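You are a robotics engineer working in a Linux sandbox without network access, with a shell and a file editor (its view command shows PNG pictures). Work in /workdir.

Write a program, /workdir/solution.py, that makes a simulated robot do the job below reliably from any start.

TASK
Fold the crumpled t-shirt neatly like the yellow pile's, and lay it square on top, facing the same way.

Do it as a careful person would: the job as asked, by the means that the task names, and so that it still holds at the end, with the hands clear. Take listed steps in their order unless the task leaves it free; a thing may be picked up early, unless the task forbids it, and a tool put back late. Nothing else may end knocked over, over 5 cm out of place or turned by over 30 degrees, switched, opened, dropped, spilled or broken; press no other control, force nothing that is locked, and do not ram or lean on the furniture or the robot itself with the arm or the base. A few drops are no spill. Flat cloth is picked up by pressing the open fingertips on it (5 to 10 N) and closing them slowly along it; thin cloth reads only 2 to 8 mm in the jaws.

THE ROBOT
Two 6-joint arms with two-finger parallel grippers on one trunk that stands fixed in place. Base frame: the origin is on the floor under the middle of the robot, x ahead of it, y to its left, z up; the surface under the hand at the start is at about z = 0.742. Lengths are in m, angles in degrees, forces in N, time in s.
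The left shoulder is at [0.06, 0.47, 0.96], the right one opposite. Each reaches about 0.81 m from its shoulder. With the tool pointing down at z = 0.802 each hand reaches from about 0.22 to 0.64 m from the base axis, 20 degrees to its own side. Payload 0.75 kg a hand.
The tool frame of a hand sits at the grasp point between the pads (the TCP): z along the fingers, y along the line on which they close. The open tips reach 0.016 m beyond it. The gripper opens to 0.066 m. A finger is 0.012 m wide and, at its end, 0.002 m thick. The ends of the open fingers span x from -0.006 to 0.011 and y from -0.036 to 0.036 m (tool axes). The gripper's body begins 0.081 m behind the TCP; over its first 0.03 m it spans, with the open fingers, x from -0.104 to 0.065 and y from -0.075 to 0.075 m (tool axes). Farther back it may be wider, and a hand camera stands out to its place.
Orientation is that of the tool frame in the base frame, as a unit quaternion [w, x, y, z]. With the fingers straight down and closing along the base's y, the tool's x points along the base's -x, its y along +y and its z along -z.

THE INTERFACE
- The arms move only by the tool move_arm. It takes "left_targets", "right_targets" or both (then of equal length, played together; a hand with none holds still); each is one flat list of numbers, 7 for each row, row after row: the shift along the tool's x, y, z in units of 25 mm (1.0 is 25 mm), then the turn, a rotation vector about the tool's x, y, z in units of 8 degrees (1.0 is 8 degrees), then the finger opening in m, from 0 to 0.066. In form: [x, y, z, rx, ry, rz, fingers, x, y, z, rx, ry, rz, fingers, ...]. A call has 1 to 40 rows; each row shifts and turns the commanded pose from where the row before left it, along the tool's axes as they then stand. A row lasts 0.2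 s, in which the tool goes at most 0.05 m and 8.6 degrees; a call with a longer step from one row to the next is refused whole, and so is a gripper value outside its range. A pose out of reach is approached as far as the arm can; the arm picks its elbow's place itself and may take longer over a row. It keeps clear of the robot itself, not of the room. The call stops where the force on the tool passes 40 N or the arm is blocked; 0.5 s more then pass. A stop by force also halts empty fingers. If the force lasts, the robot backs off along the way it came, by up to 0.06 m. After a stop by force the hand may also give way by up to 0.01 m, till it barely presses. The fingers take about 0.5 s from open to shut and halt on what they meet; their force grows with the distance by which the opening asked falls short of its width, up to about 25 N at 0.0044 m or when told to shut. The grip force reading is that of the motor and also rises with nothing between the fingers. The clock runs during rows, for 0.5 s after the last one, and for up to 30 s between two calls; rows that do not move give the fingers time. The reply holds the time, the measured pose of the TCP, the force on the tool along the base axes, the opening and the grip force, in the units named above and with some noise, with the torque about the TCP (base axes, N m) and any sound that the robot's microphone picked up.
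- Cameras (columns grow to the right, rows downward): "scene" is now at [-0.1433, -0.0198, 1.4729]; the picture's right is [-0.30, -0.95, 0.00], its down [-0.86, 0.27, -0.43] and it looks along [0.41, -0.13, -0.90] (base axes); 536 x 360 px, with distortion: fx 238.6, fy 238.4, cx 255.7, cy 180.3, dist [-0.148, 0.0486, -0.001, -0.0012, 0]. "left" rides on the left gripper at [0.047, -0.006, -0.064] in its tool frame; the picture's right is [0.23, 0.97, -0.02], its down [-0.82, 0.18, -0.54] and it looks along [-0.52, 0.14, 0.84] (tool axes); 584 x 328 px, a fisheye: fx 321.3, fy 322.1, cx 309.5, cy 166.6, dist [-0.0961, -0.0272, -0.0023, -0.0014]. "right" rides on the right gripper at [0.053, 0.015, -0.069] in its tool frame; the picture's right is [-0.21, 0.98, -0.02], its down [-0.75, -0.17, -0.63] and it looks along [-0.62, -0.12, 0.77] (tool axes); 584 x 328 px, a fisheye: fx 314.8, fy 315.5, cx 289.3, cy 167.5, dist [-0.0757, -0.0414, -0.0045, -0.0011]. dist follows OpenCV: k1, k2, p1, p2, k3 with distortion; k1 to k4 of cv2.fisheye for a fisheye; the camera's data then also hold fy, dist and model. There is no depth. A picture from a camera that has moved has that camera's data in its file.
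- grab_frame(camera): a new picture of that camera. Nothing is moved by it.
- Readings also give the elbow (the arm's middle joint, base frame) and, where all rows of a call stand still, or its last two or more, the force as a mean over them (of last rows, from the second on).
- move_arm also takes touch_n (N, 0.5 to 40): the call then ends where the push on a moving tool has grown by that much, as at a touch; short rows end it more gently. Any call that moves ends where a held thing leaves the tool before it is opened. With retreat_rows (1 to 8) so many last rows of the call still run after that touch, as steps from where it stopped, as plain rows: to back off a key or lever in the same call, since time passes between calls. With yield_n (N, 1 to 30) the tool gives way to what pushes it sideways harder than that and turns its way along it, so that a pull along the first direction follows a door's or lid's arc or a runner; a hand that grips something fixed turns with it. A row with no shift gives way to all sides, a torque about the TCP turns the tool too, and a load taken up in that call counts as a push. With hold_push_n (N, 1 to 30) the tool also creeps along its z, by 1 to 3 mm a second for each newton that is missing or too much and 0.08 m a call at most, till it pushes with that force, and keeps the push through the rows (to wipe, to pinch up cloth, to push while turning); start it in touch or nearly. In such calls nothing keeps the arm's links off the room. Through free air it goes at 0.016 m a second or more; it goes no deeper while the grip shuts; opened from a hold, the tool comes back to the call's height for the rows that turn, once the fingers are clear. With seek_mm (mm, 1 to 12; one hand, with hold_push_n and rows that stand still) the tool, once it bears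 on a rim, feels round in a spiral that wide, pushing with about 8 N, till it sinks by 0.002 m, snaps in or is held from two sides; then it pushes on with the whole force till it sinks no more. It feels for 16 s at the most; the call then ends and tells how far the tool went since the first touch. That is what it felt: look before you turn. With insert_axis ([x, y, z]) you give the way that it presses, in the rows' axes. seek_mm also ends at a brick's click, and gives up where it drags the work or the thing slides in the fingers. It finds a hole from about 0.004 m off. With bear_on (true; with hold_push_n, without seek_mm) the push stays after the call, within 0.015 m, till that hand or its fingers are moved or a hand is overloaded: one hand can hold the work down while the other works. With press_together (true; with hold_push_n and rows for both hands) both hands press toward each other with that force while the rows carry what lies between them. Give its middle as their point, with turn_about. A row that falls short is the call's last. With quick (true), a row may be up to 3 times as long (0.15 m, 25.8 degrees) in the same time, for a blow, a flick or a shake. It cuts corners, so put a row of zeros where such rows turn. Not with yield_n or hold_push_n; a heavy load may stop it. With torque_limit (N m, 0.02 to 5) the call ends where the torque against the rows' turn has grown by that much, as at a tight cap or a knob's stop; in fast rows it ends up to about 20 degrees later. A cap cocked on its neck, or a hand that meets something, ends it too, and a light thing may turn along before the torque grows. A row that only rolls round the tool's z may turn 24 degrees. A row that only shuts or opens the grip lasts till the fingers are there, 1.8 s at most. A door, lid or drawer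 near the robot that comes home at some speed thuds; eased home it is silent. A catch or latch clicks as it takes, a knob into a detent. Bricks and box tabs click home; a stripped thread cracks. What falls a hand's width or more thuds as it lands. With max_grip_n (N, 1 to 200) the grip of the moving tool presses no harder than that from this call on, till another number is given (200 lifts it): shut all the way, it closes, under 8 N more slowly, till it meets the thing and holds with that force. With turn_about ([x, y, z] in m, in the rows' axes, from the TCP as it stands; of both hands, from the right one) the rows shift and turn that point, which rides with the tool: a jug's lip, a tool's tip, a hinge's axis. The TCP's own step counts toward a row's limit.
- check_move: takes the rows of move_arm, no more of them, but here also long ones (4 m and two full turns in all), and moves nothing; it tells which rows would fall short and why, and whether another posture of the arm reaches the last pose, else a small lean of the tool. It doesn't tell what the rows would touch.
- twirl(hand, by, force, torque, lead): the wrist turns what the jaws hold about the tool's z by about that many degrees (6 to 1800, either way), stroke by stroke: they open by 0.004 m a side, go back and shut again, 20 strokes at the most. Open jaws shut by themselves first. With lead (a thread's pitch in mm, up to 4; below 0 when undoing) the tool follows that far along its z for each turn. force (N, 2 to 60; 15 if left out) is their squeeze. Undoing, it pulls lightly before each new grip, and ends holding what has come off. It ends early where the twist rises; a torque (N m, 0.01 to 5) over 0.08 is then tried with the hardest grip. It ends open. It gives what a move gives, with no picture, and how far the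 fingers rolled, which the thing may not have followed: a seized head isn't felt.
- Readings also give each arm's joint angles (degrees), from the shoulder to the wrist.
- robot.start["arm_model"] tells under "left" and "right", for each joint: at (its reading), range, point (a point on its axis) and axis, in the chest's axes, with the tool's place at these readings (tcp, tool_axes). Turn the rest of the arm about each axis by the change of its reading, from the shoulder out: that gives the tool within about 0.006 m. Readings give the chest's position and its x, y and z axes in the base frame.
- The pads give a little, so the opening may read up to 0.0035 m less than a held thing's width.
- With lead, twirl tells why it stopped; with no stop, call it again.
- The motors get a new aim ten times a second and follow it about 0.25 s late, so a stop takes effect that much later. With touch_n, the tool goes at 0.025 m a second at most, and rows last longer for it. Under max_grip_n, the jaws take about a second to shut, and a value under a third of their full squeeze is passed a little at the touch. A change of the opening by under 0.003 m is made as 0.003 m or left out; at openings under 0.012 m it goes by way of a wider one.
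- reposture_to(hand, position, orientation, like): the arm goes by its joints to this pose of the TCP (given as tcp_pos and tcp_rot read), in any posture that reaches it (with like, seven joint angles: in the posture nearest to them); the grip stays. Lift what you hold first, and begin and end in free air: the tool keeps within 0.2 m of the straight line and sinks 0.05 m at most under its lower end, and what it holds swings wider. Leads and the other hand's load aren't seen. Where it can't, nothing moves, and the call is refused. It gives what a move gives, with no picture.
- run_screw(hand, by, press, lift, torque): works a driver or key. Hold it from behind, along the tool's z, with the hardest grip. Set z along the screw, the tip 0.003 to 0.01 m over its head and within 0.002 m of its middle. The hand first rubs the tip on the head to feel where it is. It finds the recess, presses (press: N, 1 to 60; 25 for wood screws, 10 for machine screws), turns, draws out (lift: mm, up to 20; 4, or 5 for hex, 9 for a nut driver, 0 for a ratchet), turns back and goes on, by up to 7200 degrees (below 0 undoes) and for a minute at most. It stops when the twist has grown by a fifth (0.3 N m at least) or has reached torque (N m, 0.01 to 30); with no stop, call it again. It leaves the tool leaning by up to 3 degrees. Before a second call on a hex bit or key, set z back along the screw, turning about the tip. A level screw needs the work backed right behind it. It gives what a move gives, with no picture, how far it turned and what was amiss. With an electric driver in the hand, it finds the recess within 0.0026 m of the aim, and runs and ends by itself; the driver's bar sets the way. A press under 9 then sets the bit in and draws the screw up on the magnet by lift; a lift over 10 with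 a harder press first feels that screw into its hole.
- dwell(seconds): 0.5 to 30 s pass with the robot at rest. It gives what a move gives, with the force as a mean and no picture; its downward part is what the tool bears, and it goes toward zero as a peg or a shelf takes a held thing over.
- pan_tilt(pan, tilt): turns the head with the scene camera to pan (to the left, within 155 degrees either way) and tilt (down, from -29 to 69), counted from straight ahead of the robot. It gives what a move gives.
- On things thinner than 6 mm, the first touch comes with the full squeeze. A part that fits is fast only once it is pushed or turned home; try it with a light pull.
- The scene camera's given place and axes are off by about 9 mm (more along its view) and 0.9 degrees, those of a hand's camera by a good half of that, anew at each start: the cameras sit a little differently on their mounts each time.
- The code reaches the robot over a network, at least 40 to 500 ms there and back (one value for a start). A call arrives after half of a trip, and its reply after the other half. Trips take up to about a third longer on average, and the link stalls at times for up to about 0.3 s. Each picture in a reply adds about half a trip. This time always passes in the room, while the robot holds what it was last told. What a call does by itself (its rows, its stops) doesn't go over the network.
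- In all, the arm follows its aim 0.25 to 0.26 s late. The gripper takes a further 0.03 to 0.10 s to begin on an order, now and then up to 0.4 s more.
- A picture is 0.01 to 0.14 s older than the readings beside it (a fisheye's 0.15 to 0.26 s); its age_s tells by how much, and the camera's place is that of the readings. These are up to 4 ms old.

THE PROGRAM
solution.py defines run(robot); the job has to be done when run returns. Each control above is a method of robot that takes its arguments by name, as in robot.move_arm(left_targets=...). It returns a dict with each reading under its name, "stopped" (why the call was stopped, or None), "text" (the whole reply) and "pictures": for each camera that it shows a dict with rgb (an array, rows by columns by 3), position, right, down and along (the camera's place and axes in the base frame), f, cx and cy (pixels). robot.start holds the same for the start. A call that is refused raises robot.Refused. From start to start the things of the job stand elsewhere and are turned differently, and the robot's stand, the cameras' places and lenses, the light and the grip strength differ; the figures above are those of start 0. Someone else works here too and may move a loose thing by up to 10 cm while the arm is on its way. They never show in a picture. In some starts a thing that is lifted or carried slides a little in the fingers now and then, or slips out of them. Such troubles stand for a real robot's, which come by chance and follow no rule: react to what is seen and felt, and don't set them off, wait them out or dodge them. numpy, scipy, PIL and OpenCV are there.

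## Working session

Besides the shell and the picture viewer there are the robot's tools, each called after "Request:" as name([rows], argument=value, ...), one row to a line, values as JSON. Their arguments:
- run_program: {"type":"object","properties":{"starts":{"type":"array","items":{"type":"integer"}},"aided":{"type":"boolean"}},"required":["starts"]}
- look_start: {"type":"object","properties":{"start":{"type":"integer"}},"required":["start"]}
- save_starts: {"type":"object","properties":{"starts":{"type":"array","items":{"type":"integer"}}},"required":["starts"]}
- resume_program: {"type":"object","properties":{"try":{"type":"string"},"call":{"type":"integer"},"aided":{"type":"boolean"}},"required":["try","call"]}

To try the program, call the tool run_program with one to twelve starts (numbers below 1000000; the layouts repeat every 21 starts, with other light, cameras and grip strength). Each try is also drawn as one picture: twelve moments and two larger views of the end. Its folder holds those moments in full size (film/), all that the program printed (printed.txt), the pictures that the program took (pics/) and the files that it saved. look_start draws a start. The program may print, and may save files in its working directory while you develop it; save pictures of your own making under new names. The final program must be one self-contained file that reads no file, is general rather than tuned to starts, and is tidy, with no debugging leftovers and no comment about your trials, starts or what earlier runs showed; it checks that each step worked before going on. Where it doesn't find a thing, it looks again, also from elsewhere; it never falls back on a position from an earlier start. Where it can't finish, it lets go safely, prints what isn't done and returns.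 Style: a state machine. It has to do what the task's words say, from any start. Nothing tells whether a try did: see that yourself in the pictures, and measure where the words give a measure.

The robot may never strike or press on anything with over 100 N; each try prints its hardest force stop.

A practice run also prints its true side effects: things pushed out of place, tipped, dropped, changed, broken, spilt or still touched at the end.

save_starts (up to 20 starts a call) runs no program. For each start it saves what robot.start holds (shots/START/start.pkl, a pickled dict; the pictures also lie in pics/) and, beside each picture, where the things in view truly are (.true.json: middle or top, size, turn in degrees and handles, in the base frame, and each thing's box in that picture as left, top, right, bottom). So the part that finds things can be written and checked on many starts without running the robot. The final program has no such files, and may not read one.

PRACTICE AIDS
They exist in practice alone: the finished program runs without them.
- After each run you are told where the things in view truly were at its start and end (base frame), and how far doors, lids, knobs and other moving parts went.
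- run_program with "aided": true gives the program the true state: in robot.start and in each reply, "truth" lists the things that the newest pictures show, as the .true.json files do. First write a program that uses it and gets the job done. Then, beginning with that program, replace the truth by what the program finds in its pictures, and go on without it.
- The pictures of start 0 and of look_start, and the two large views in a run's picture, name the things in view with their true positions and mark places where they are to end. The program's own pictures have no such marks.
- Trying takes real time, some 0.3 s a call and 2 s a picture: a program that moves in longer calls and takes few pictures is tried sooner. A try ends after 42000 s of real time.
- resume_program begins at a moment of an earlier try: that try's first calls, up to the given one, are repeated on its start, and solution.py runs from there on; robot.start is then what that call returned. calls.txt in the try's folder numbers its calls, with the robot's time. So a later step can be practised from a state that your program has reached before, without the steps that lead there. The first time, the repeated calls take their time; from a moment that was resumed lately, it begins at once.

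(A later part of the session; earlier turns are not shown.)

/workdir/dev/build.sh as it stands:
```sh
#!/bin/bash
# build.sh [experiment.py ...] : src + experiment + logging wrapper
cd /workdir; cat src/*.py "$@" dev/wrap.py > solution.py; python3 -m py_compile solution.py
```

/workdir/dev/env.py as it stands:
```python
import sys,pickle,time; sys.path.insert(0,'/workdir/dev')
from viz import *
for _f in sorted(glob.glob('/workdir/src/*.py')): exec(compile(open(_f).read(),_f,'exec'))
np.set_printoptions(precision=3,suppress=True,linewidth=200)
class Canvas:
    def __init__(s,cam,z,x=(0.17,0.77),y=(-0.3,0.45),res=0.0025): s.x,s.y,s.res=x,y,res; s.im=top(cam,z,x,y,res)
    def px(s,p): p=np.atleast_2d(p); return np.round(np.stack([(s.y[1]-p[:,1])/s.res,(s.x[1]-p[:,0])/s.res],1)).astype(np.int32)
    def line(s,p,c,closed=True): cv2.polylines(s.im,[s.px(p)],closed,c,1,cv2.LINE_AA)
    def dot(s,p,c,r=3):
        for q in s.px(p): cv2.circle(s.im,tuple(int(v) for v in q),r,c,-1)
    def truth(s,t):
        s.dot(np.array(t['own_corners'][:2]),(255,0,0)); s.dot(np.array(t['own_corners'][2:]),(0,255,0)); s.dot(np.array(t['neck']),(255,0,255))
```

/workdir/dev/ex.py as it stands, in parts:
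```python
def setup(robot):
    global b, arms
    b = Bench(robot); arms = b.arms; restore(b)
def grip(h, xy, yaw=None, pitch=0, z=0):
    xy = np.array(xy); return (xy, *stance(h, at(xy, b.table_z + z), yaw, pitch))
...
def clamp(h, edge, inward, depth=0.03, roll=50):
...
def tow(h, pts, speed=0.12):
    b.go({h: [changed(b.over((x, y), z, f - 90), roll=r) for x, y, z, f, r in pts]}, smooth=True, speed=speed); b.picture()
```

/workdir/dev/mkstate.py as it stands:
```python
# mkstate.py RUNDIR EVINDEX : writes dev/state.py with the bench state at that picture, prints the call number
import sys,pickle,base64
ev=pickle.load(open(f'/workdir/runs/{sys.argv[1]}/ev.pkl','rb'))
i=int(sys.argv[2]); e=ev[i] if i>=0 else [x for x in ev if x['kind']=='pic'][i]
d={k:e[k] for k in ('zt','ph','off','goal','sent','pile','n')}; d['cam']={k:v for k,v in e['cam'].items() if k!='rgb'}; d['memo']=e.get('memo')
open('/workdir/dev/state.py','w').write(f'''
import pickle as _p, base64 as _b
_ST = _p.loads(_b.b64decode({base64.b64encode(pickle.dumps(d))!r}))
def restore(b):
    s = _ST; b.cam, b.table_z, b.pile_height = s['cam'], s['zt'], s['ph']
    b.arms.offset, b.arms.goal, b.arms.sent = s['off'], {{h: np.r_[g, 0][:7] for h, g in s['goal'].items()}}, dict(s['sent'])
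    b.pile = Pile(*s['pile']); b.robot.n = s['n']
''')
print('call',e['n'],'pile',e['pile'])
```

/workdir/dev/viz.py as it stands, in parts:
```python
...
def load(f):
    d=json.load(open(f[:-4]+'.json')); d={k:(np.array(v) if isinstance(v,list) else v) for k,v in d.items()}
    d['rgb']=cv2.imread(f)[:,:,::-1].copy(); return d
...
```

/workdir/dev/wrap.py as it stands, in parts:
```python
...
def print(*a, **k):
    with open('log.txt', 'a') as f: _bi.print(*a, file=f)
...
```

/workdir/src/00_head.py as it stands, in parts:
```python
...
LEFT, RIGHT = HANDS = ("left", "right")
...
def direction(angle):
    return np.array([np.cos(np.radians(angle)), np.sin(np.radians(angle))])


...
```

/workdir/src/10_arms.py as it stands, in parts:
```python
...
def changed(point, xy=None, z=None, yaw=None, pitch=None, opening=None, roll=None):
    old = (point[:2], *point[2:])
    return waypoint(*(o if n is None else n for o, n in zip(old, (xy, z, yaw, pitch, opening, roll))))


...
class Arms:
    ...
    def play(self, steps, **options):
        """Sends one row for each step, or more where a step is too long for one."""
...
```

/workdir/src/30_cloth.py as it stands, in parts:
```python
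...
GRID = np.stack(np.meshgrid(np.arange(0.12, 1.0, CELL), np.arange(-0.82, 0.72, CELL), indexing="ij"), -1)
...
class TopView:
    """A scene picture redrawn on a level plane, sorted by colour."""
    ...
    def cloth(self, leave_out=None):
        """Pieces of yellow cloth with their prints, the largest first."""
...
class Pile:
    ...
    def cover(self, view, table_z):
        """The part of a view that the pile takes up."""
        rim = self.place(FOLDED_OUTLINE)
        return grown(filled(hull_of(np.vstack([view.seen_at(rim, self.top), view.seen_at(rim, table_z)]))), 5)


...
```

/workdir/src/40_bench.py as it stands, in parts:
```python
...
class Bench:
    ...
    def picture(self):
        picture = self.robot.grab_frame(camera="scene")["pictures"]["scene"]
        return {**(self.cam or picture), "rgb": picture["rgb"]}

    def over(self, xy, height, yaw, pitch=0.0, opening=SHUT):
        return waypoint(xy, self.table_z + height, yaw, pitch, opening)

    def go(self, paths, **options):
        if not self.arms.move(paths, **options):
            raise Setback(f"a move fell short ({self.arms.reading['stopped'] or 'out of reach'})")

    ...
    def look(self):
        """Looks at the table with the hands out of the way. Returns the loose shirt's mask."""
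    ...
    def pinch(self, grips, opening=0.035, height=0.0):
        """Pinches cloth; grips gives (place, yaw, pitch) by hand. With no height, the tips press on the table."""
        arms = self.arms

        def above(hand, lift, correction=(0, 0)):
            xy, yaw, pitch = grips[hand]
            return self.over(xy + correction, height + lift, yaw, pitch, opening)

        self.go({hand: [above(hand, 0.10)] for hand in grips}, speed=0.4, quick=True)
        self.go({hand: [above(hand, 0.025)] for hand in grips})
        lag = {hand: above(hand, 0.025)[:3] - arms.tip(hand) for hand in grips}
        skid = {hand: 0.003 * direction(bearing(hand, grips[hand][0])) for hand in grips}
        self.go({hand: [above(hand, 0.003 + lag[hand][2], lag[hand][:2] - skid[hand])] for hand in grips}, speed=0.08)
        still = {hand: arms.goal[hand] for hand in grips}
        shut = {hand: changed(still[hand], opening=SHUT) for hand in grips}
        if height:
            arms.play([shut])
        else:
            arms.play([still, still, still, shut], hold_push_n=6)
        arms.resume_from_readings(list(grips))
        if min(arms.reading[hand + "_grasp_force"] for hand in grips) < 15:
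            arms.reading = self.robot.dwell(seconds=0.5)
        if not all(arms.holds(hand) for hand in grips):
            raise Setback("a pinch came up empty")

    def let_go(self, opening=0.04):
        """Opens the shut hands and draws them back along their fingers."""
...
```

View /workdir/m1.png

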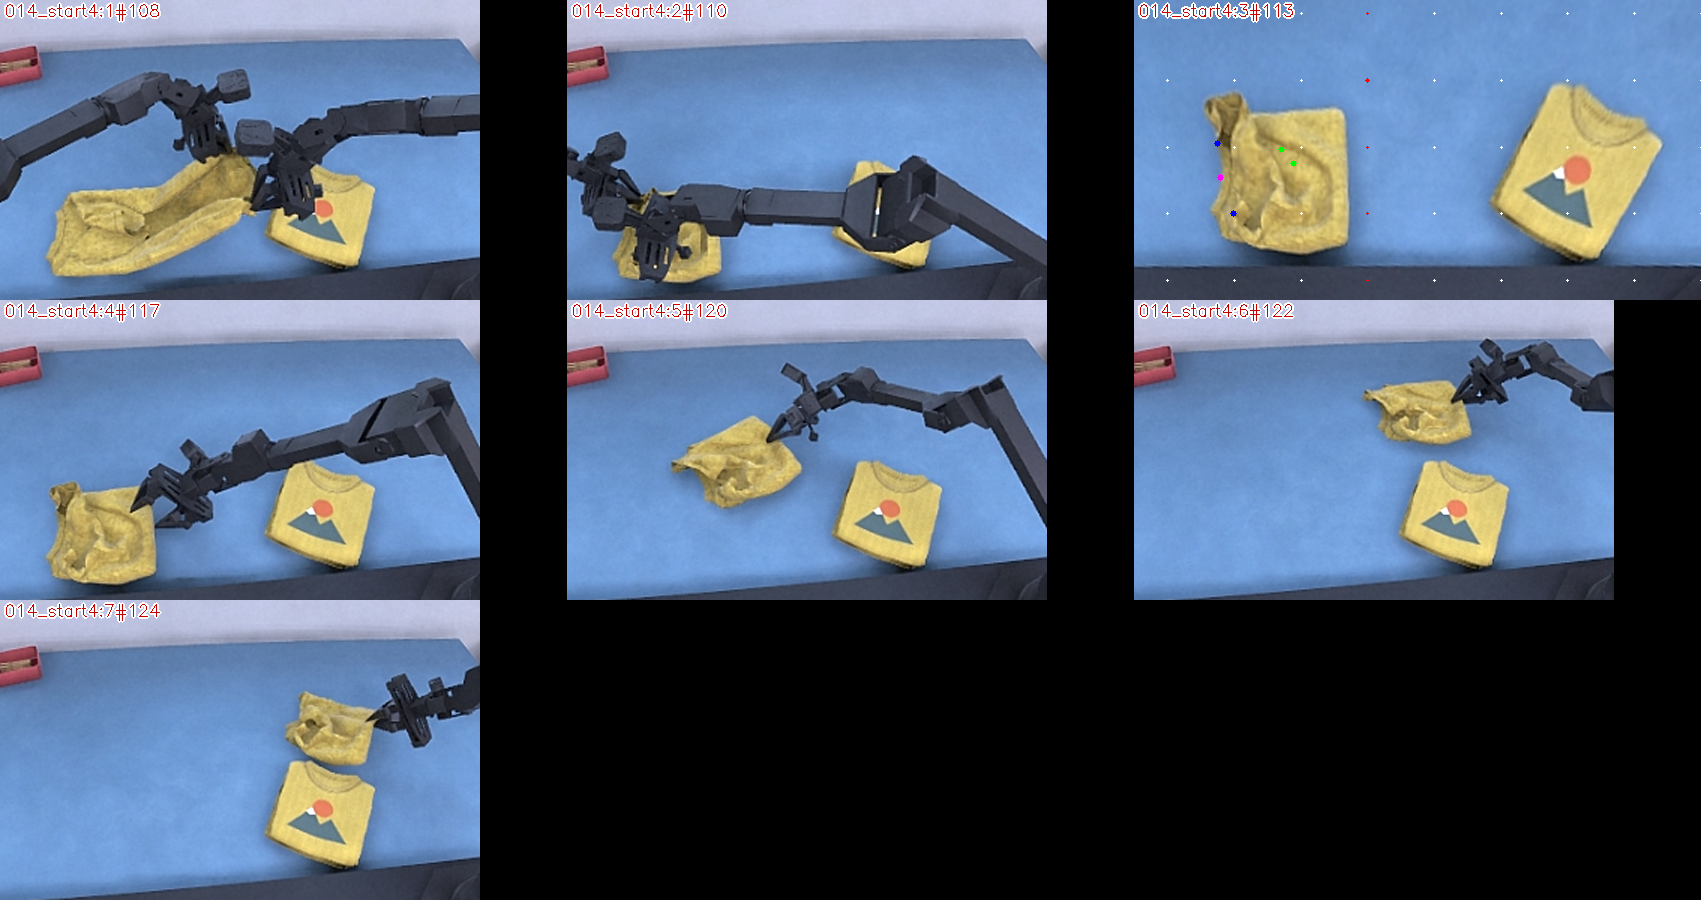

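```bash
cd /workdir && python3 - <<'EOF'
import pickle
s=pickle.load(open('shots/0/start.pkl','rb'))
m=s['arm_model']['right']
print({k:v for k,v in m.items() if k!='joints'})
for j in m['joints']: print(j)
EOF
python3 dev/mkstate.py 007_start4 17; rm m1.png
python3 - <<'EOF'
p='/workdir/src/40_bench.py'; s=open(p).read()
s=s.replace("arms.play([still, still, still, shut], hold_push_n=6)","arms.play([still, still, still, shut, shut, shut], hold_push_n=6)")
s=s.replace('''        if min(arms.reading[hand + "_grasp_force"] for hand in grips) < 15:
            arms.reading = self.robot.dwell(seconds=0.5)
''','')
open(p,'w').write(s)
EOF
cat > dev/e6.py <<'EOF'
def run(robot):
    setup(robot)
    g = {LEFT: grip(LEFT, (0.53, 0.25), -90), RIGHT: grip(RIGHT, (0.52, -0.123), 90)}
    b.pinch(g)
    length = np.linalg.norm(g[LEFT][0] - g[RIGHT][0]) + 0.01; y0 = -0.03; hang = 0.33
    def both(*pts): return {LEFT: [b.over((x - 0.085, y0 + length), h, -90) for x, h in pts], RIGHT: [b.over((x - 0.085, y0), h, 90) for x, h in pts]}
    b.go(both((0.58, 0.12), (0.58, hang + 0.04), (0.62, hang + 0.02)), smooth=True)
    b.go(both((0.60, hang - 0.02), (0.46, hang * 0.65), (0.33, 0.165), (0.25, 0.15)), smooth=True)
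    b.picture()
    b.go(both((0.30, 0.125), (0.38, 0.085), (0.45, 0.045), (0.525, 0.022)), smooth=True, speed=0.15)
    b.let_go()
    half(0.15)
EOF
cat >> dev/ex.py <<'EOF'
def half(h):
    mask = b.look()
    pts = GRID[mask]; ym = (pts[:, 1].min() + pts[:, 1].max()) / 2 - 0.005
    xs = pts[np.abs(pts[:, 1] - ym) < 0.01][:, 0]; x0, x1 = xs.min() + 0.013, xs.max() - 0.019
    print('STRIP', ym, x0, x1)
    g = {LEFT: grip(LEFT, (x1, ym), -90, 25), RIGHT: grip(RIGHT, (x0, ym), 90, 30)}
    b.pinch(g)
    def both(*pts): return {LEFT: [b.over((x1 + 0.008, ym - d), z, -90, 25 + 19 * k) for d, z, k in pts], RIGHT: [b.over((x0 - 0.008, ym - d), z, g[RIGHT][1] + k * (90 - g[RIGHT][1]), g[RIGHT][2] + k * (25 - g[RIGHT][2])) for d, z, k in pts]}
    b.go(both((0, 0.03, 0), (0, h + 0.012, 0)), smooth=True, speed=0.15); b.picture()
    b.go(both((0.15, h + 0.012, 0.5)), smooth=True, speed=0.15); b.picture()
    b.go(both((0.22, h - 0.04, 0.8), (0.29, 0.035, 1)), smooth=True, speed=0.15)
    b.let_go(0.03)
    b.look()
EOF
dev/build.sh dev/state.py dev/ex.py dev/e6.py
```

```text
{'at': [51.27, 13.02, 0.0, 80.89, -0.03, 87.38, 51.02], 'range': [[-175.0, 175.0], [-104.0, 70.0], [0.0, 0.0], [2.0, 178.0], [-175.0, 175.0], [-105.0, 126.0], [-175.0, 175.0]], 'point': [[0.06, -0.47, -0.048], [0.06, -0.47, 0.0], [0.06, -0.47, 0.0], [0.1386, -0.372, 0.2789], [0.2634, -0.2163, 0.2652], [0.3258, -0.1385, 0.2584], [0.3244, -0.1404, 0.1537]], 'axis': [[0.0, 0.0, 1.0], [-0.7802, 0.6256, 0.0], [0.0, 0.0, 0.0], [-0.7802, 0.6256, 0.0], [0.6241, 0.7783, -0.0682], [-0.7802, 0.6256, -0.0006], [-0.0137, -0.018, -0.9997]], 'slides': [False, False, False, False, False, False, False], 'tcp': [0.3232, -0.1421, 0.0587], 'tool_axes': [[-0.9999, -0.0036, 0.0129], [-0.0039, 0.9998, -0.0179], [-0.0129, -0.018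, -0.9998]]}
call 83 pile (array([ 0.34874759, -0.30262699]), -28.58360192882917, np.float64(0.9720288967465156), np.float64(0.7753773399773399))
Traceback (most recent call last):
  File "<stdin>", line 5, in <module>
KeyError: 'joints'
```

Request:
resume_program(try="007_start4", call=83, aided=true)

```text
start 4: the program ran to its end; ended at 214 s after 23 calls; force stops 0; side effects: none; picture: runs/015_start4/film.png
truly, at the start (base frame, m): yellow souvenir t-shirt middle [0.408, -0.011, 0.765], its own corners (two of the hem, then the upper outer ends) [[0.357, 0.03, 0.739], [0.35, -0.061, 0.739], [0.367, -0.098, 0.738], [0.4, 0.082, 0.738]], the middle of its top edge [0.493, -0.068, 0.739], 20% lying open; folded yellow t-shirt middle [0.351, -0.306, 0.768], turned -118.0 degrees; folded yellow t-shirt middle [0.359, -0.303, 0.747], turned -121.0 degrees
truly, at the end (base frame, m): yellow souvenir t-shirt middle [0.361, -0.051, 0.752], its own corners (two of the hem, then the upper outer ends) [[0.358, -0.009, 0.745], [0.446, -0.002, 0.745], [0.369, -0.014, 0.762], [0.394, 0.005, 0.738]], the middle of its top edge [0.349, 0.084, 0.739], 33% lying open; folded yellow t-shirt middle [0.349, -0.307, 0.768], turned -119.0 degrees; folded yellow t-shirt middle [0.358, -0.304, 0.747], turned -121.0 degrees
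```

```bash
cd /workdir; python3 dev/all.py 015_start4; grep -A2 -E "hold_push|Error|Setback" runs/015_start4/log.txt | cut -c1-160;  grep -E "STRIP|reach" runs/015_start4/log.txt | cut -c1-300
```

```text
015_start4 2 {'own_corners': [[0.368, -0.029, 0.739], [0.41, -0.042, 0.739], [0.314, 0.295, 0.747], [0.435, 0.298, 0.738]], 'neck': [0.353, 0.381, 0.739], 'top_z': 0.762}
015_start4 6 {'own_corners': [[0.358, -0.009, 0.745], [0.446, -0.002, 0.745], [0.369, -0.014, 0.762], [0.394, 0.005, 0.738]], 'neck': [0.349, 0.084, 0.739], 'top_z': 0.782}
  #87 t=182.1 w=57 rows=6 {'hold_push_n': 6} 
       l goal [  0.525   0.246   0.745 -90.      0.   ] err [ 4.  3. -5.] F [-0.9, 0.0, 6.7] w 0.0067 3.1
       r goal [ 0.514 -0.122  0.746 90.     0.   ] err [ 4. -5. -7.] F [-3.8, -2.4, 6.7] w 0.0051 6.0
--
  #98 t=203.9 w=184 rows=6 {'hold_push_n': 6} 
       l goal [  0.431   0.171   0.741 -90.     24.   ] err [-3. -0.  3.] F [-1.8, -0.6, 7.4] w 0.0042 29.9
       r goal [ 0.291  0.175  0.75  85.    34.   ] err [ 6.  2. -7.] F [0.3, -4.9, 6.2] w 0.0037 29.9
STRIP 0.1712499999999788 0.29300000000000015 0.43100000000000027
```

View /workdir/m1.png

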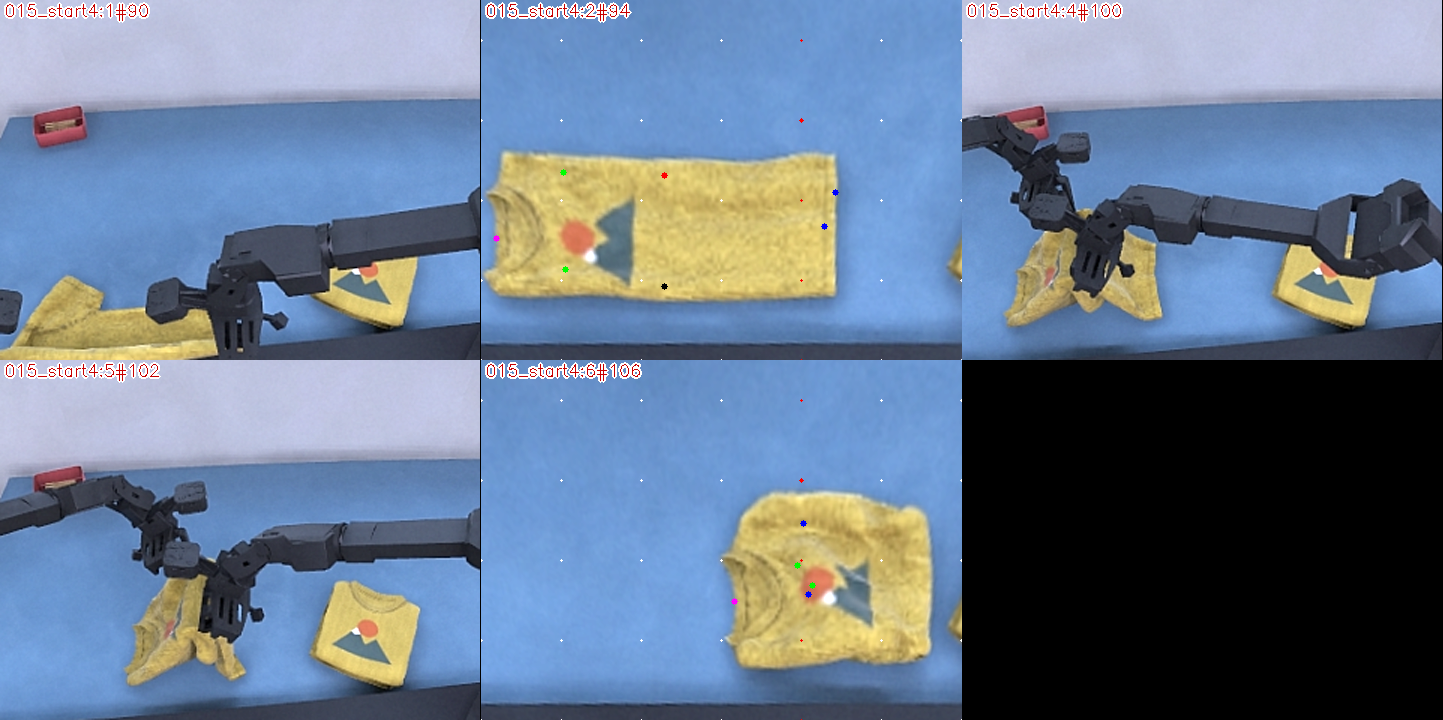

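```bash
cd /workdir
python3 - <<'EOF'
import json,numpy as np
for s in range(20):
    t=json.load(open(f'shots/{s}/pics/000_scene.true.json'))['things']
    p=max([x for x in t if 'folded' in x['name']],key=lambda x:x['centre'][2]); f=p['yaw']+90; c=np.array(p['centre'][:2]); d=np.array([np.cos(np.radians(f)),np.sin(np.radians(f))])
    sp=c-0.11*d
    print(s,c,round(f),p['size'],'spine',sp.round(2),'r',np.linalg.norm(sp-[0.06,-0.47]).round(2),'collar r',np.linalg.norm(c+0.1*d-[0.06,-0.47]).round(2))
EOF
```

```text
0 [ 0.323 -0.268] 7 [0.189, 0.229, 0.021] spine [ 0.21 -0.28] r 0.24 collar r 0.42
1 [ 0.505 -0.301] -5 [0.189, 0.229, 0.021] spine [ 0.4  -0.29] r 0.38 collar r 0.57
2 [ 0.445 -0.505] 2 [0.189, 0.229, 0.021] spine [ 0.34 -0.51] r 0.28 collar r 0.49Traceback (most recent call last):
  File "<stdin>", line 4, in <module>
ValueError: max() iterable argument is empty
```

```bash
cd /workdir && python3 - <<'EOF'
import json,numpy as np,glob
P={}
for s in range(20):
    t=[x for f in glob.glob(f'shots/{s}/pics/*.true.json') for x in json.load(open(f))['things'] if 'folded' in x['name']]
    if not t: print(s,'-'); continue
    p=max(t,key=lambda x:x['centre'][2]); f=p['yaw']+90; c=np.array(p['centre'][:2]); d=np.array([np.cos(np.radians(f)),np.sin(np.radians(f))])
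    sp=c-0.11*d; P[s]=(c.tolist(),f)
    print(s,c,round(f),p['size'],'spine',sp.round(2),'r',np.linalg.norm(sp-[0.06,-0.47]).round(2),'collar r',np.linalg.norm(c+0.1*d-[0.06,-0.47]).round(2))
json.dump(P,open('dev/piles.json','w'))
EOF
```

```text
0 [ 0.323 -0.268] 7 [0.189, 0.229, 0.021] spine [ 0.21 -0.28] r 0.24 collar r 0.42
1 [ 0.505 -0.301] -5 [0.189, 0.229, 0.021] spine [ 0.4  -0.29] r 0.38 collar r 0.57
2 [ 0.445 -0.505] 2 [0.189, 0.229, 0.021] spine [ 0.34 -0.51] r 0.28 collar r 0.49
3 -
4 [ 0.351 -0.306] -28 [0.189, 0.229, 0.021] spine [ 0.25 -0.25] r 0.29 collar r 0.4
5 [ 0.386 -0.427] -3 [0.189, 0.229, 0.021] spine [ 0.28 -0.42] r 0.22 collar r 0.43
6 [ 0.321 -0.427] -19 [0.189, 0.229, 0.021] spine [ 0.22 -0.39] r 0.18 collar r 0.36
7 -
8 [ 0.424 -0.266] 34 [0.189, 0.229, 0.021] spine [ 0.33 -0.33] r 0.31 collar r 0.52
9 [ 0.392 -0.302] 10 [0.189, 0.229, 0.021] spine [ 0.28 -0.32] r 0.27 collar r 0.47
10 [ 0.323 -0.483] -24 [0.189, 0.229, 0.021] spine [ 0.22 -0.44] r 0.17 collar r 0.36
11 [ 0.47  -0.344] -5 [0.189, 0.229, 0.021] spine [ 0.36 -0.33] r 0.33 collar r 0.52
12 [ 0.4   -0.508] -2 [0.189, 0.229, 0.021] spine [ 0.29 -0.5 ] r 0.23 collar r 0.44
13 [ 0.463 -0.258] -10 [0.189, 0.229, 0.021] spine [ 0.35 -0.24] r 0.37 collar r 0.54
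14 [ 0.465 -0.431] -15 [0.189, 0.229, 0.021] spine [ 0.36 -0.4 ] r 0.31 collar r 0.5
15 [ 0.329 -0.289] 19 [0.189, 0.229, 0.021] spine [ 0.22 -0.32] r 0.22 collar r 0.42
16 [ 0.339 -0.306] 4 [0.189, 0.229, 0.021] spine [ 0.23 -0.31] r 0.23 collar r 0.42
17 [ 0.463 -0.401] -7 [0.189, 0.229, 0.021] spine [ 0.35 -0.39] r 0.31 collar r 0.51
18 [ 0.403 -0.37 ] -6 [0.189, 0.229, 0.021] spine [ 0.29 -0.36] r 0.26 collar r 0.45
19 [ 0.304 -0.479] -13 [0.189, 0.229, 0.021] spine [ 0.2  -0.45] r 0.14 collar r 0.34
```

```bash
cd /workdir
python3 dev/mkstate.py 012_start4 3; rm -f m1.png
cat >> dev/ex.py <<'EOF'
def iron(h, pts, yaw):
    for xy in pts:
        g = grip(h, xy, yaw)
        b.go({h: [b.over(g[0], 0.06, g[1], g[2], 0.035)]}, speed=0.4, quick=True)
        b.go({h: [b.over(g[0], 0.006, g[1], g[2], 0.035)]}, speed=0.12)
        b.go({h: [b.over(g[0], 0.06, g[1], g[2], 0.035)]})
EOF
cat > dev/e6.py <<'EOF'
def run(robot):
    setup(robot)
    iron(RIGHT, [(0.415, -0.05), (0.425, 0.02)], 0)
    b.look()
    g = grip(LEFT, (0.353, 0.325), 0)
    b.pinch({LEFT: g}, 0.06)
    def w(y, h, r): return changed(b.over((0.351, y), h, 0), roll=r)
    b.go({LEFT: [w(0.33, 0.06, -25), w(0.33, 0.17, -25)]}, smooth=True, speed=0.15)
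    v = TopView(b.picture(), b.table_z + 0.005); yh = GRID[v.cloth(b.pile.cover(v, b.table_z))[0]][:, 1].min()
    print('HEM', yh)
    b.go({LEFT: [w(yh + 0.22, 0.19, 0), w(yh + 0.12, 0.14, 25)]}, smooth=True, speed=0.15)
    b.picture()
    b.go({LEFT: [w(yh + 0.05, 0.08, 35), w(yh + 0.02, 0.035, 35)]}, smooth=True, speed=0.15)
    b.picture()
    b.let_go(0.03)
    b.look()
EOF
dev/build.sh dev/state.py dev/ex.py dev/e6.py
```

```text
call 101 pile (array([ 0.34854379, -0.30257652]), -28.8044396973372, np.float64(0.9715792070361093), np.float64(0.7753773399773399))
```

Request:
resume_program(try="012_start4", call=101, aided=true)

```text
start 4: the program ran to its end; ended at 237 s after 21 calls; force stops 0; side effects: none; picture: runs/016_start4/film.png
truly, at the start (base frame, m): yellow souvenir t-shirt middle [0.408, -0.011, 0.765], its own corners (two of the hem, then the upper outer ends) [[0.357, 0.03, 0.739], [0.35, -0.061, 0.739], [0.367, -0.098, 0.738], [0.4, 0.082, 0.738]], the middle of its top edge [0.493, -0.068, 0.739], 20% lying open; folded yellow t-shirt middle [0.351, -0.306, 0.768], turned -118.0 degrees; folded yellow t-shirt middle [0.359, -0.303, 0.747], turned -121.0 degrees
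truly, at the end (base frame, m): yellow souvenir t-shirt middle [0.351, 0.13, 0.756], its own corners (two of the hem, then the upper outer ends) [[0.423, 0.018, 0.764], [0.3, 0.004, 0.756], [0.347, 0.165, 0.744], [0.462, 0.18, 0.748]], the middle of its top edge [0.355, 0.035, 0.748], 30% lying open; folded yellow t-shirt middle [0.349, -0.307, 0.768], turned -119.0 degrees; folded yellow t-shirt middle [0.358, -0.304, 0.747], turned -121.0 degrees
```

```bash
cd /workdir; python3 dev/all.py 016_start4; grep -A1 -E "hold_push|Error|Setback" runs/016_start4/log.txt | cut -c1-160;  grep -E "HEM|reach" runs/016_start4/log.txt | cut -c1-300; head -14 runs/016_start4/log.txt | grep goal | cut -c1-130
```

```text
016_start4 0 {'own_corners': [[0.405, -0.075, 0.763], [0.301, -0.083, 0.755], [0.4, 0.248, 0.744], [0.384, 0.23, 0.763]], 'neck': [0.354, 0.34, 0.739], 'top_z': 0.769}
016_start4 5 {'own_corners': [[0.423, 0.018, 0.764], [0.3, 0.004, 0.756], [0.347, 0.165, 0.744], [0.462, 0.18, 0.748]], 'neck': [0.355, 0.035, 0.748], 'top_z': 0.805}
  #113 t=225.4 w=129 rows=6 {'hold_push_n': 6} 
       l goal [0.349 0.322 0.746 0.    0.   ] err [ 2.  4. -7.] F [1.1, -1.1, 6.5] w 0.0021 29.8
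HEM 0.002499999999982516
       r goal [ 0.415 -0.05   0.798  0.     0.   ] err [ -8.  -1. -13.] F [-2.1, -2.5, -0.1] w 0.0354 0.0
       r goal [ 0.415 -0.05   0.744  0.     0.   ] err [-2.  3. -3.] F [-0.4, -0.7, 4.2] w 0.0352 0.1
       r goal [ 0.415 -0.05   0.798  0.     0.   ] err [ -7.  -4. -25.] F [1.0, 0.3, -1.5] w 0.0354 0.2
       r goal [ 0.425  0.02   0.798 15.    12.   ] err [-11.   1.  -9.] F [-3.0, -1.6, 0.1] w 0.0354 0.1
       r goal [ 0.425  0.02   0.744 15.    12.   ] err [-5.  6.  0.] F [-1.0, -2.0, 5.2] w 0.0352 0.0
       r goal [ 0.425  0.02   0.798 15.    12.   ] err [ -8.  -3. -27.] F [-0.3, -0.3, -1.7] w 0.0354 0.1
       r goal [ 0.27 -0.6   1.06  0.    0.  ] err [ -4.   5. -13.] F [-0.4, 0.0, -0.6] w 0.0354 0.1
```

View /workdir/m1.png

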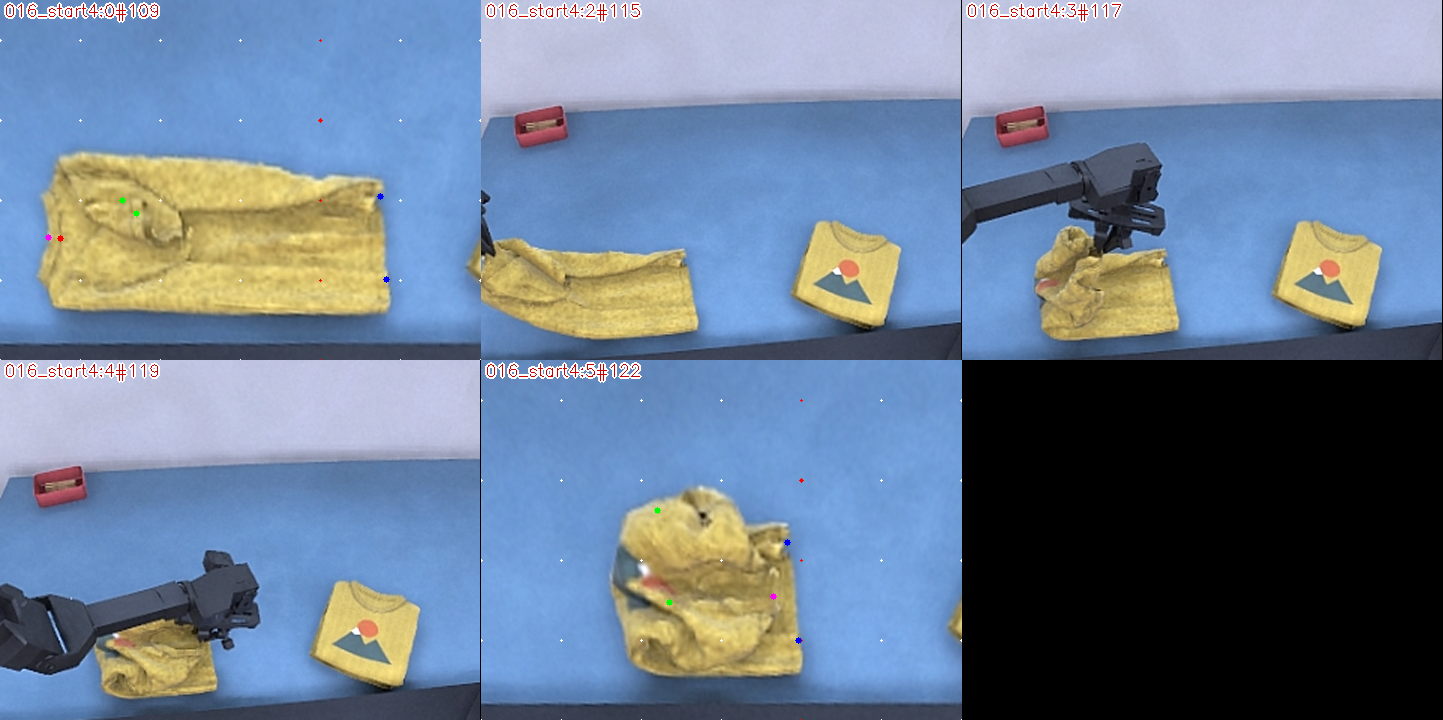

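```bash
cd /workdir
python3 dev/mkstate.py 007_start4 17; rm -f m1.png
cat > dev/e6.py <<'EOF'
def run(robot):
    setup(robot)
    g = {LEFT: grip(LEFT, (0.53, 0.25), -90), RIGHT: grip(RIGHT, (0.515, -0.123), 90)}
    b.pinch(g)
    length = np.linalg.norm(g[LEFT][0] - g[RIGHT][0]) + 0.01; hang = 0.33
    n = direction(35); a = direction(125); C = np.array([0.62, -0.085])
    def both(*pts): return {LEFT: [b.over(C + (x - 0.525) * n + length * a, h, -55) for x, h in pts], RIGHT: [b.over(C + (x - 0.525) * n, h, 125) for x, h in pts]}
    P = both((0.5, hang + 0.04), (0.60, hang + 0.02))
    b.go({h: [changed(arms.goal[h], z=b.table_z + 0.15)] + P[h] for h in HANDS}, smooth=True)
    b.go(both((0.58, hang - 0.02), (0.45, hang * 0.62), (0.33, 0.15), (0.235, 0.135)), smooth=True)
    b.go(both((0.30, 0.125), (0.38, 0.085), (0.45, 0.045), (0.525, 0.022)), smooth=True, speed=0.15)
    b.let_go()
    mask = b.look(); pts = GRID[mask]; U, V = pts @ a, pts @ n
    top = U > U.max() - 0.07; v0, v1 = V[top].min() + 0.013, V[top].max() - 0.02
    u0, u1 = (U[np.abs(V - v) < 0.004].max() - 0.016 for v in (v0, v1))
    print('GEO', u0, v0, u1, v1)
    g = {LEFT: grip(LEFT, u1 * a + v1 * n, 35, -25), RIGHT: grip(RIGHT, u0 * a + v0 * n, 35, 40)}
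    b.pinch(g, 0.04)
    w = (v1 - v0) / 2 + 0.006; yc = 0.08
    def both(*pts): return {LEFT: [b.over((x, yc + w), h, 90, -30) for x, h in pts], RIGHT: [b.over((x, yc - w), h, 90, 30) for x, h in pts]}
    P = both((0.28, 0.43))
    b.go({h: [changed(arms.goal[h], z=b.table_z + 0.15)] + P[h] for h in HANDS}, smooth=True)
    b.picture()
    b.go(both((0.33, 0.39), (0.45, 0.26), (0.56, 0.17)), smooth=True)
    v = TopView(b.picture(), b.table_z + 0.005); xh = GRID[v.cloth(b.pile.cover(v, b.table_z))[0]][:, 0].min(); print('HEM', xh)
    b.go(both((xh + 0.2, 0.18), (xh + 0.1, 0.12), (xh + 0.05, 0.07), (xh + 0.03, 0.03)), smooth=True, speed=0.15)
    b.let_go(0.03)
    b.look()
EOF
dev/build.sh dev/state.py dev/ex.py dev/e6.py
```

```text
call 83 pile (array([ 0.34874759, -0.30262699]), -28.58360192882917, np.float64(0.9720288967465156), np.float64(0.7753773399773399))
```

Request:
resume_program(try="007_start4", call=83, aided=true)

```text
start 4: the program ran to its end; ended at 197 s after 12 calls; force stops 0; side effects: gr tee is still touched; picture: runs/017_start4/film.png
truly, at the start (base frame, m): yellow souvenir t-shirt middle [0.408, -0.011, 0.765], its own corners (two of the hem, then the upper outer ends) [[0.357, 0.03, 0.739], [0.35, -0.061, 0.739], [0.367, -0.098, 0.738], [0.4, 0.082, 0.738]], the middle of its top edge [0.493, -0.068, 0.739], 20% lying open; folded yellow t-shirt middle [0.351, -0.306, 0.768], turned -118.0 degrees; folded yellow t-shirt middle [0.359, -0.303, 0.747], turned -121.0 degrees
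truly, at the end (base frame, m): yellow souvenir t-shirt middle [0.434, 0.053, 0.745], its own corners (two of the hem, then the upper outer ends) [[0.562, -0.121, 0.739], [0.614, -0.103, 0.739], [0.329, 0.118, 0.746], [0.439, 0.175, 0.738]], the middle of its top edge [0.312, 0.207, 0.739], 50% lying open
CRASH
```

```bash
cd /workdir; X="(0.2,0.68)" python3 dev/all.py 017_start4; grep -A2 -E "hold_push|Error|Setback" runs/017_start4/log.txt | cut -c1-160;  grep -E "GEO|HEM|reach" runs/017_start4/log.txt | cut -c1-300
```

```text
017_start4 1 {'own_corners': [[0.562, -0.121, 0.739], [0.614, -0.103, 0.739], [0.329, 0.118, 0.746], [0.439, 0.175, 0.738]], 'neck': [0.312, 0.207, 0.739], 'top_z': 0.762}
  #87 t=177.9 w=81 rows=6 {'hold_push_n': 6} 
       l goal [  0.525   0.246   0.744 -90.      0.   ] err [ 4.  3. -5.] F [0.2, 0.1, 8.2] w 0.0034 29.8
       r goal [ 0.509 -0.121  0.747 90.     0.   ] err [ 4. -6. -8.] F [0.3, 0.1, 6.8] w 0.0038 29.6
--
    raise Setback(f"a move fell short ({self.arms.reading['stopped'] or 'out of reach'})")
<run_path>.Setback: a move fell short (out of reach)

GEO -0.018502507550303783 0.32041358046186075 -0.03756861823524611 0.45986038626608017
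  #95 t=196.6 w=323 rows=2  ["right hand out of reach, approached as far as the arm can: row 2 (row 2: the arm would meet the robot's body; short by 0.031 m and 0.0 degrees)"]
    raise Setback(f"a move fell short ({self.arms.reading['stopped'] or 'out of reach'})")
<run_path>.Setback: a move fell short (out of reach)
```

View /workdir/m1.png

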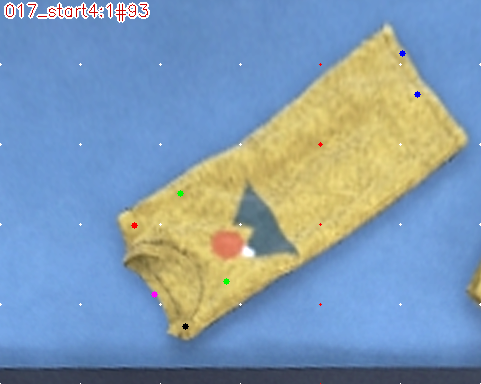

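```bash
cd /workdir && python3 dev/mkstate.py 017_start4 1; rm -f m1.png
python3 - <<'EOF'
s=open('/workdir/dev/e6.py').read()
i=s.index("    g = {LEFT: grip(LEFT, (0.53"); j=s.index("    mask = b.look()")
s=s[:i]+"    n = direction(35); a = direction(125)\n"+s[j:]
s=s.replace("u0 * a + v0 * n, 35, 40","(u0 - 0.008) * a + (v0 - 0.005) * n, 75, 20").replace("35, -25","55, -35")
open('/workdir/dev/e6.py','w').write(s)
EOF
dev/build.sh dev/state.py dev/ex.py dev/e6.py
```

```text
call 93 pile (array([ 0.34874759, -0.30262699]), -28.58360192882917, np.float64(0.9720288967465156), np.float64(0.7753773399773399))
```

Request:
resume_program(try="017_start4", call=93, aided=true)

```text
start 4: the program ran to its end; ended at 218 s after 13 calls; force stops 0; side effects: none; picture: runs/018_start4/film.png
truly, at the start (base frame, m): yellow souvenir t-shirt middle [0.408, -0.011, 0.765], its own corners (two of the hem, then the upper outer ends) [[0.357, 0.03, 0.739], [0.35, -0.061, 0.739], [0.367, -0.098, 0.738], [0.4, 0.082, 0.738]], the middle of its top edge [0.493, -0.068, 0.739], 20% lying open; folded yellow t-shirt middle [0.351, -0.306, 0.768], turned -118.0 degrees; folded yellow t-shirt middle [0.359, -0.303, 0.747], turned -121.0 degrees
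truly, at the end (base frame, m): yellow souvenir t-shirt middle [0.393, 0.063, 0.752], its own corners (two of the hem, then the upper outer ends) [[0.272, -0.07, 0.744], [0.332, 0.192, 0.739], [0.445, 0.164, 0.741], [0.459, -0.071, 0.751]], the middle of its top edge [0.28, 0.057, 0.739], 36% lying open; folded yellow t-shirt middle [0.349, -0.307, 0.768], turned -119.0 degrees; folded yellow t-shirt middle [0.358, -0.304, 0.747], turned -121.0 degrees
```

```bash
cd /workdir; X="(0.2,0.68)" C="(90,0,420,300)" python3 dev/all.py 018_start4; grep -A2 -E "hold_push|Error|Setback" runs/018_start4/log.txt | cut -c1-160;  grep -E "GEO|HEM|reach" runs/018_start4/log.txt | cut -c1-300
```

```text
018_start4 0 {'own_corners': [[0.562, -0.121, 0.739], [0.614, -0.103, 0.739], [0.329, 0.118, 0.746], [0.439, 0.175, 0.738]], 'neck': [0.312, 0.207, 0.739], 'top_z': 0.762}
018_start4 4 {'own_corners': [[0.272, -0.07, 0.744], [0.332, 0.192, 0.739], [0.445, 0.164, 0.741], [0.459, -0.071, 0.751]], 'neck': [0.28, 0.057, 0.739], 'top_z': 0.784}
  #98 t=204.7 w=113 rows=6 {'hold_push_n': 6} 
       l goal [  0.398   0.233   0.738  55.    -36.   ] err [0. 1. 4.] F [-0.6, 3.3, 8.5] w 0.0034 11.6
       r goal [ 0.269  0.16   0.747 75.    26.   ] err [ 5.  4. -5.] F [-0.3, -4.1, 6.8] w 0.0019 30.3
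GEO -0.018502507550303783 0.32041358046186075 -0.03756861823524611 0.45986038626608017
HEM 0.27500000000000013
```

View /workdir/m1.png

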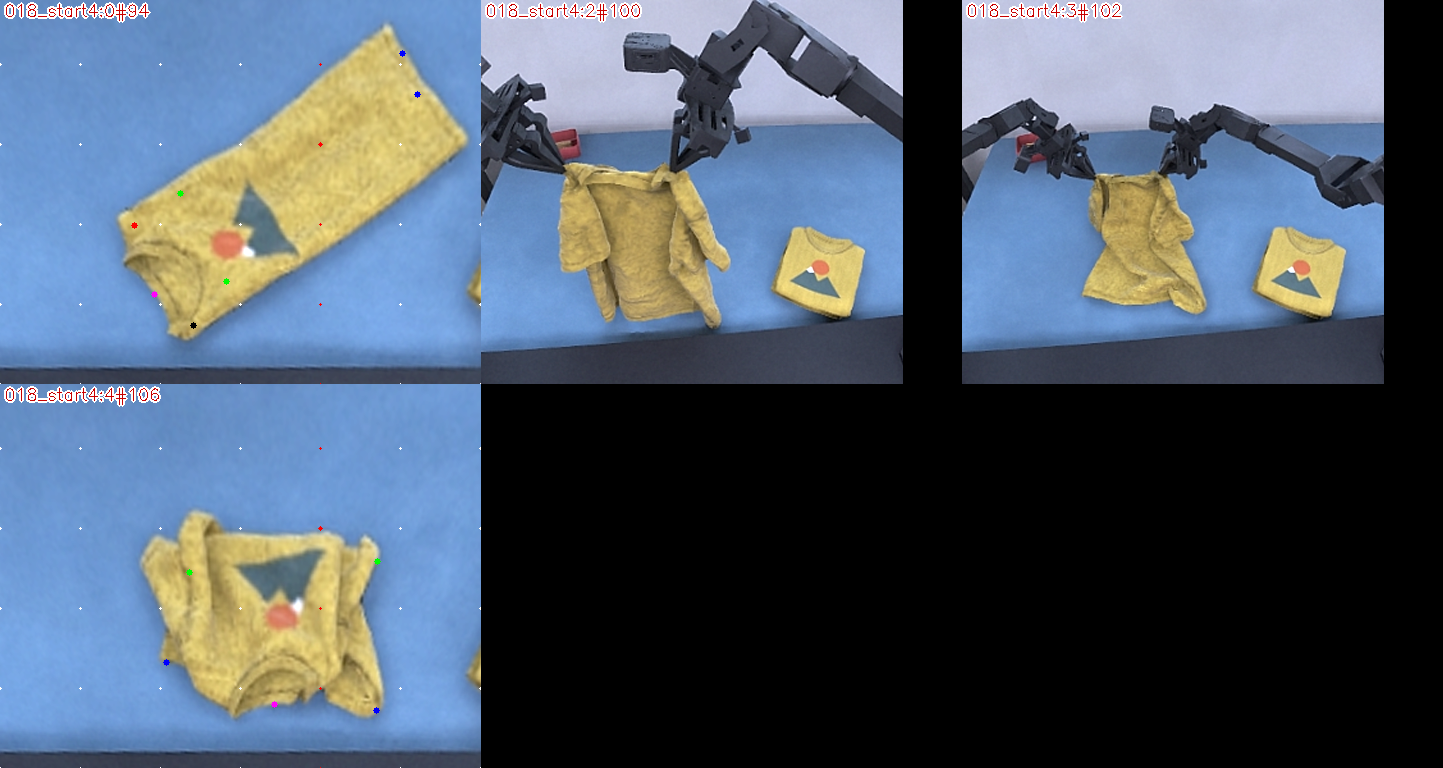

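```bash
cd /workdir
python3 dev/mkstate.py 015_start4 2; rm -f m1.png
cat > dev/e6.py <<'EOF'
def run(robot):
    setup(robot)
    ym, x0, x1, h = 0.178, 0.291, 0.434, 0.08
    g = {LEFT: grip(LEFT, (x1, ym), -90, 25), RIGHT: grip(RIGHT, (x0, ym), 90, 30)}
    b.pinch(g)
    def both(*pts): return {LEFT: [b.over((x1 + 0.004, ym - d), z, -90, 25 + 19 * k) for d, z, k in pts], RIGHT: [b.over((x0 - 0.004, ym - d), z, g[RIGHT][1] + k * (90 - g[RIGHT][1]), g[RIGHT][2] + k * (25 - g[RIGHT][2])) for d, z, k in pts]}
    b.go(both((0, 0.03, 0), (0.03, h + 0.012, 0), (0.15, h + 0.012, 0.5)), smooth=True, speed=0.15); b.picture()
    b.go(both((0.25, h, 0.8), (0.30, 0.04, 1)), smooth=True, speed=0.15)
    b.let_go(0.03)
    mask = b.look(); pts = GRID[mask]
    xm = 0.362; y0 = pts[np.abs(pts[:, 0] - xm) < 0.01][:, 1].min(); print('GEO', xm, y0)
    clamp(RIGHT, (xm, y0), 100, 0.025, 35)
    tow(RIGHT, [(xm + 0.03, y0 + 0.015, 0.07, 105, 35), (0.5, -0.13, 0.07, 125, 35), (0.62, -0.16, 0.07, 145, 30), (0.65, -0.175, 0.035, 145, 30)])
    b.let_go(0.05)
    b.look()
EOF
dev/build.sh dev/state.py dev/ex.py dev/e6.py
```

```text
call 94 pile (array([ 0.34874759, -0.30262699]), -28.58360192882917, np.float64(0.9720288967465156), np.float64(0.7753773399773399))
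```

Request:
resume_program(try="015_start4", call=94, aided=true)

```text
start 4: the program ran to its end; ended at 229 s after 20 calls; force stops 0; side effects: none; picture: runs/019_start4/film.png
truly, at the start (base frame, m): yellow souvenir t-shirt middle [0.408, -0.011, 0.765], its own corners (two of the hem, then the upper outer ends) [[0.357, 0.03, 0.739], [0.35, -0.061, 0.739], [0.367, -0.098, 0.738], [0.4, 0.082, 0.738]], the middle of its top edge [0.493, -0.068, 0.739], 20% lying open; folded yellow t-shirt middle [0.351, -0.306, 0.768], turned -118.0 degrees; folded yellow t-shirt middle [0.359, -0.303, 0.747], turned -121.0 degrees
truly, at the end (base frame, m): yellow souvenir t-shirt middle [0.587, -0.128, 0.752], its own corners (two of the hem, then the upper outer ends) [[0.623, -0.151, 0.738], [0.661, -0.14, 0.738], [0.531, -0.134, 0.743], [0.582, -0.04, 0.738]], the middle of its top edge [0.476, -0.041, 0.739], 29% lying open; folded yellow t-shirt middle [0.349, -0.307, 0.768], turned -119.0 degrees; folded yellow t-shirt middle [0.358, -0.304, 0.747], turned -121.0 degrees
```

```bash
cd /workdir; X="(0.2,0.78)" Y="(-0.35,0.25)" python3 dev/all.py 019_start4; grep -A2 -E "hold_push|Error|Setback" runs/019_start4/log.txt | cut -c1-160;  grep -E "GEO|HEM|reach" runs/019_start4/log.txt | cut -c1-300
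```

```text
019_start4 2 {'own_corners': [[0.367, -0.104, 0.739], [0.41, -0.118, 0.738], [0.317, -0.025, 0.742], [0.422, -0.001, 0.738]], 'neck': [0.35, 0.08, 0.739], 'top_z': 0.787}
019_start4 5 {'own_corners': [[0.623, -0.151, 0.738], [0.661, -0.14, 0.738], [0.531, -0.134, 0.743], [0.582, -0.04, 0.738]], 'neck': [0.476, -0.041, 0.739], 'top_z': 0.792}
  #98 t=203.9 w=49 rows=6 {'hold_push_n': 6} 
       l goal [  0.436   0.177   0.741 -90.     24.   ] err [-4.  0.  4.] F [-0.5, 0.7, 8.3] w 0.0034 29.9
       r goal [ 0.294  0.183  0.753 80.    36.   ] err [  4.   4. -10.] F [0.2, -5.3, 5.9] w 0.0038 30.3
GEO 0.362 -0.15750000000001407
```

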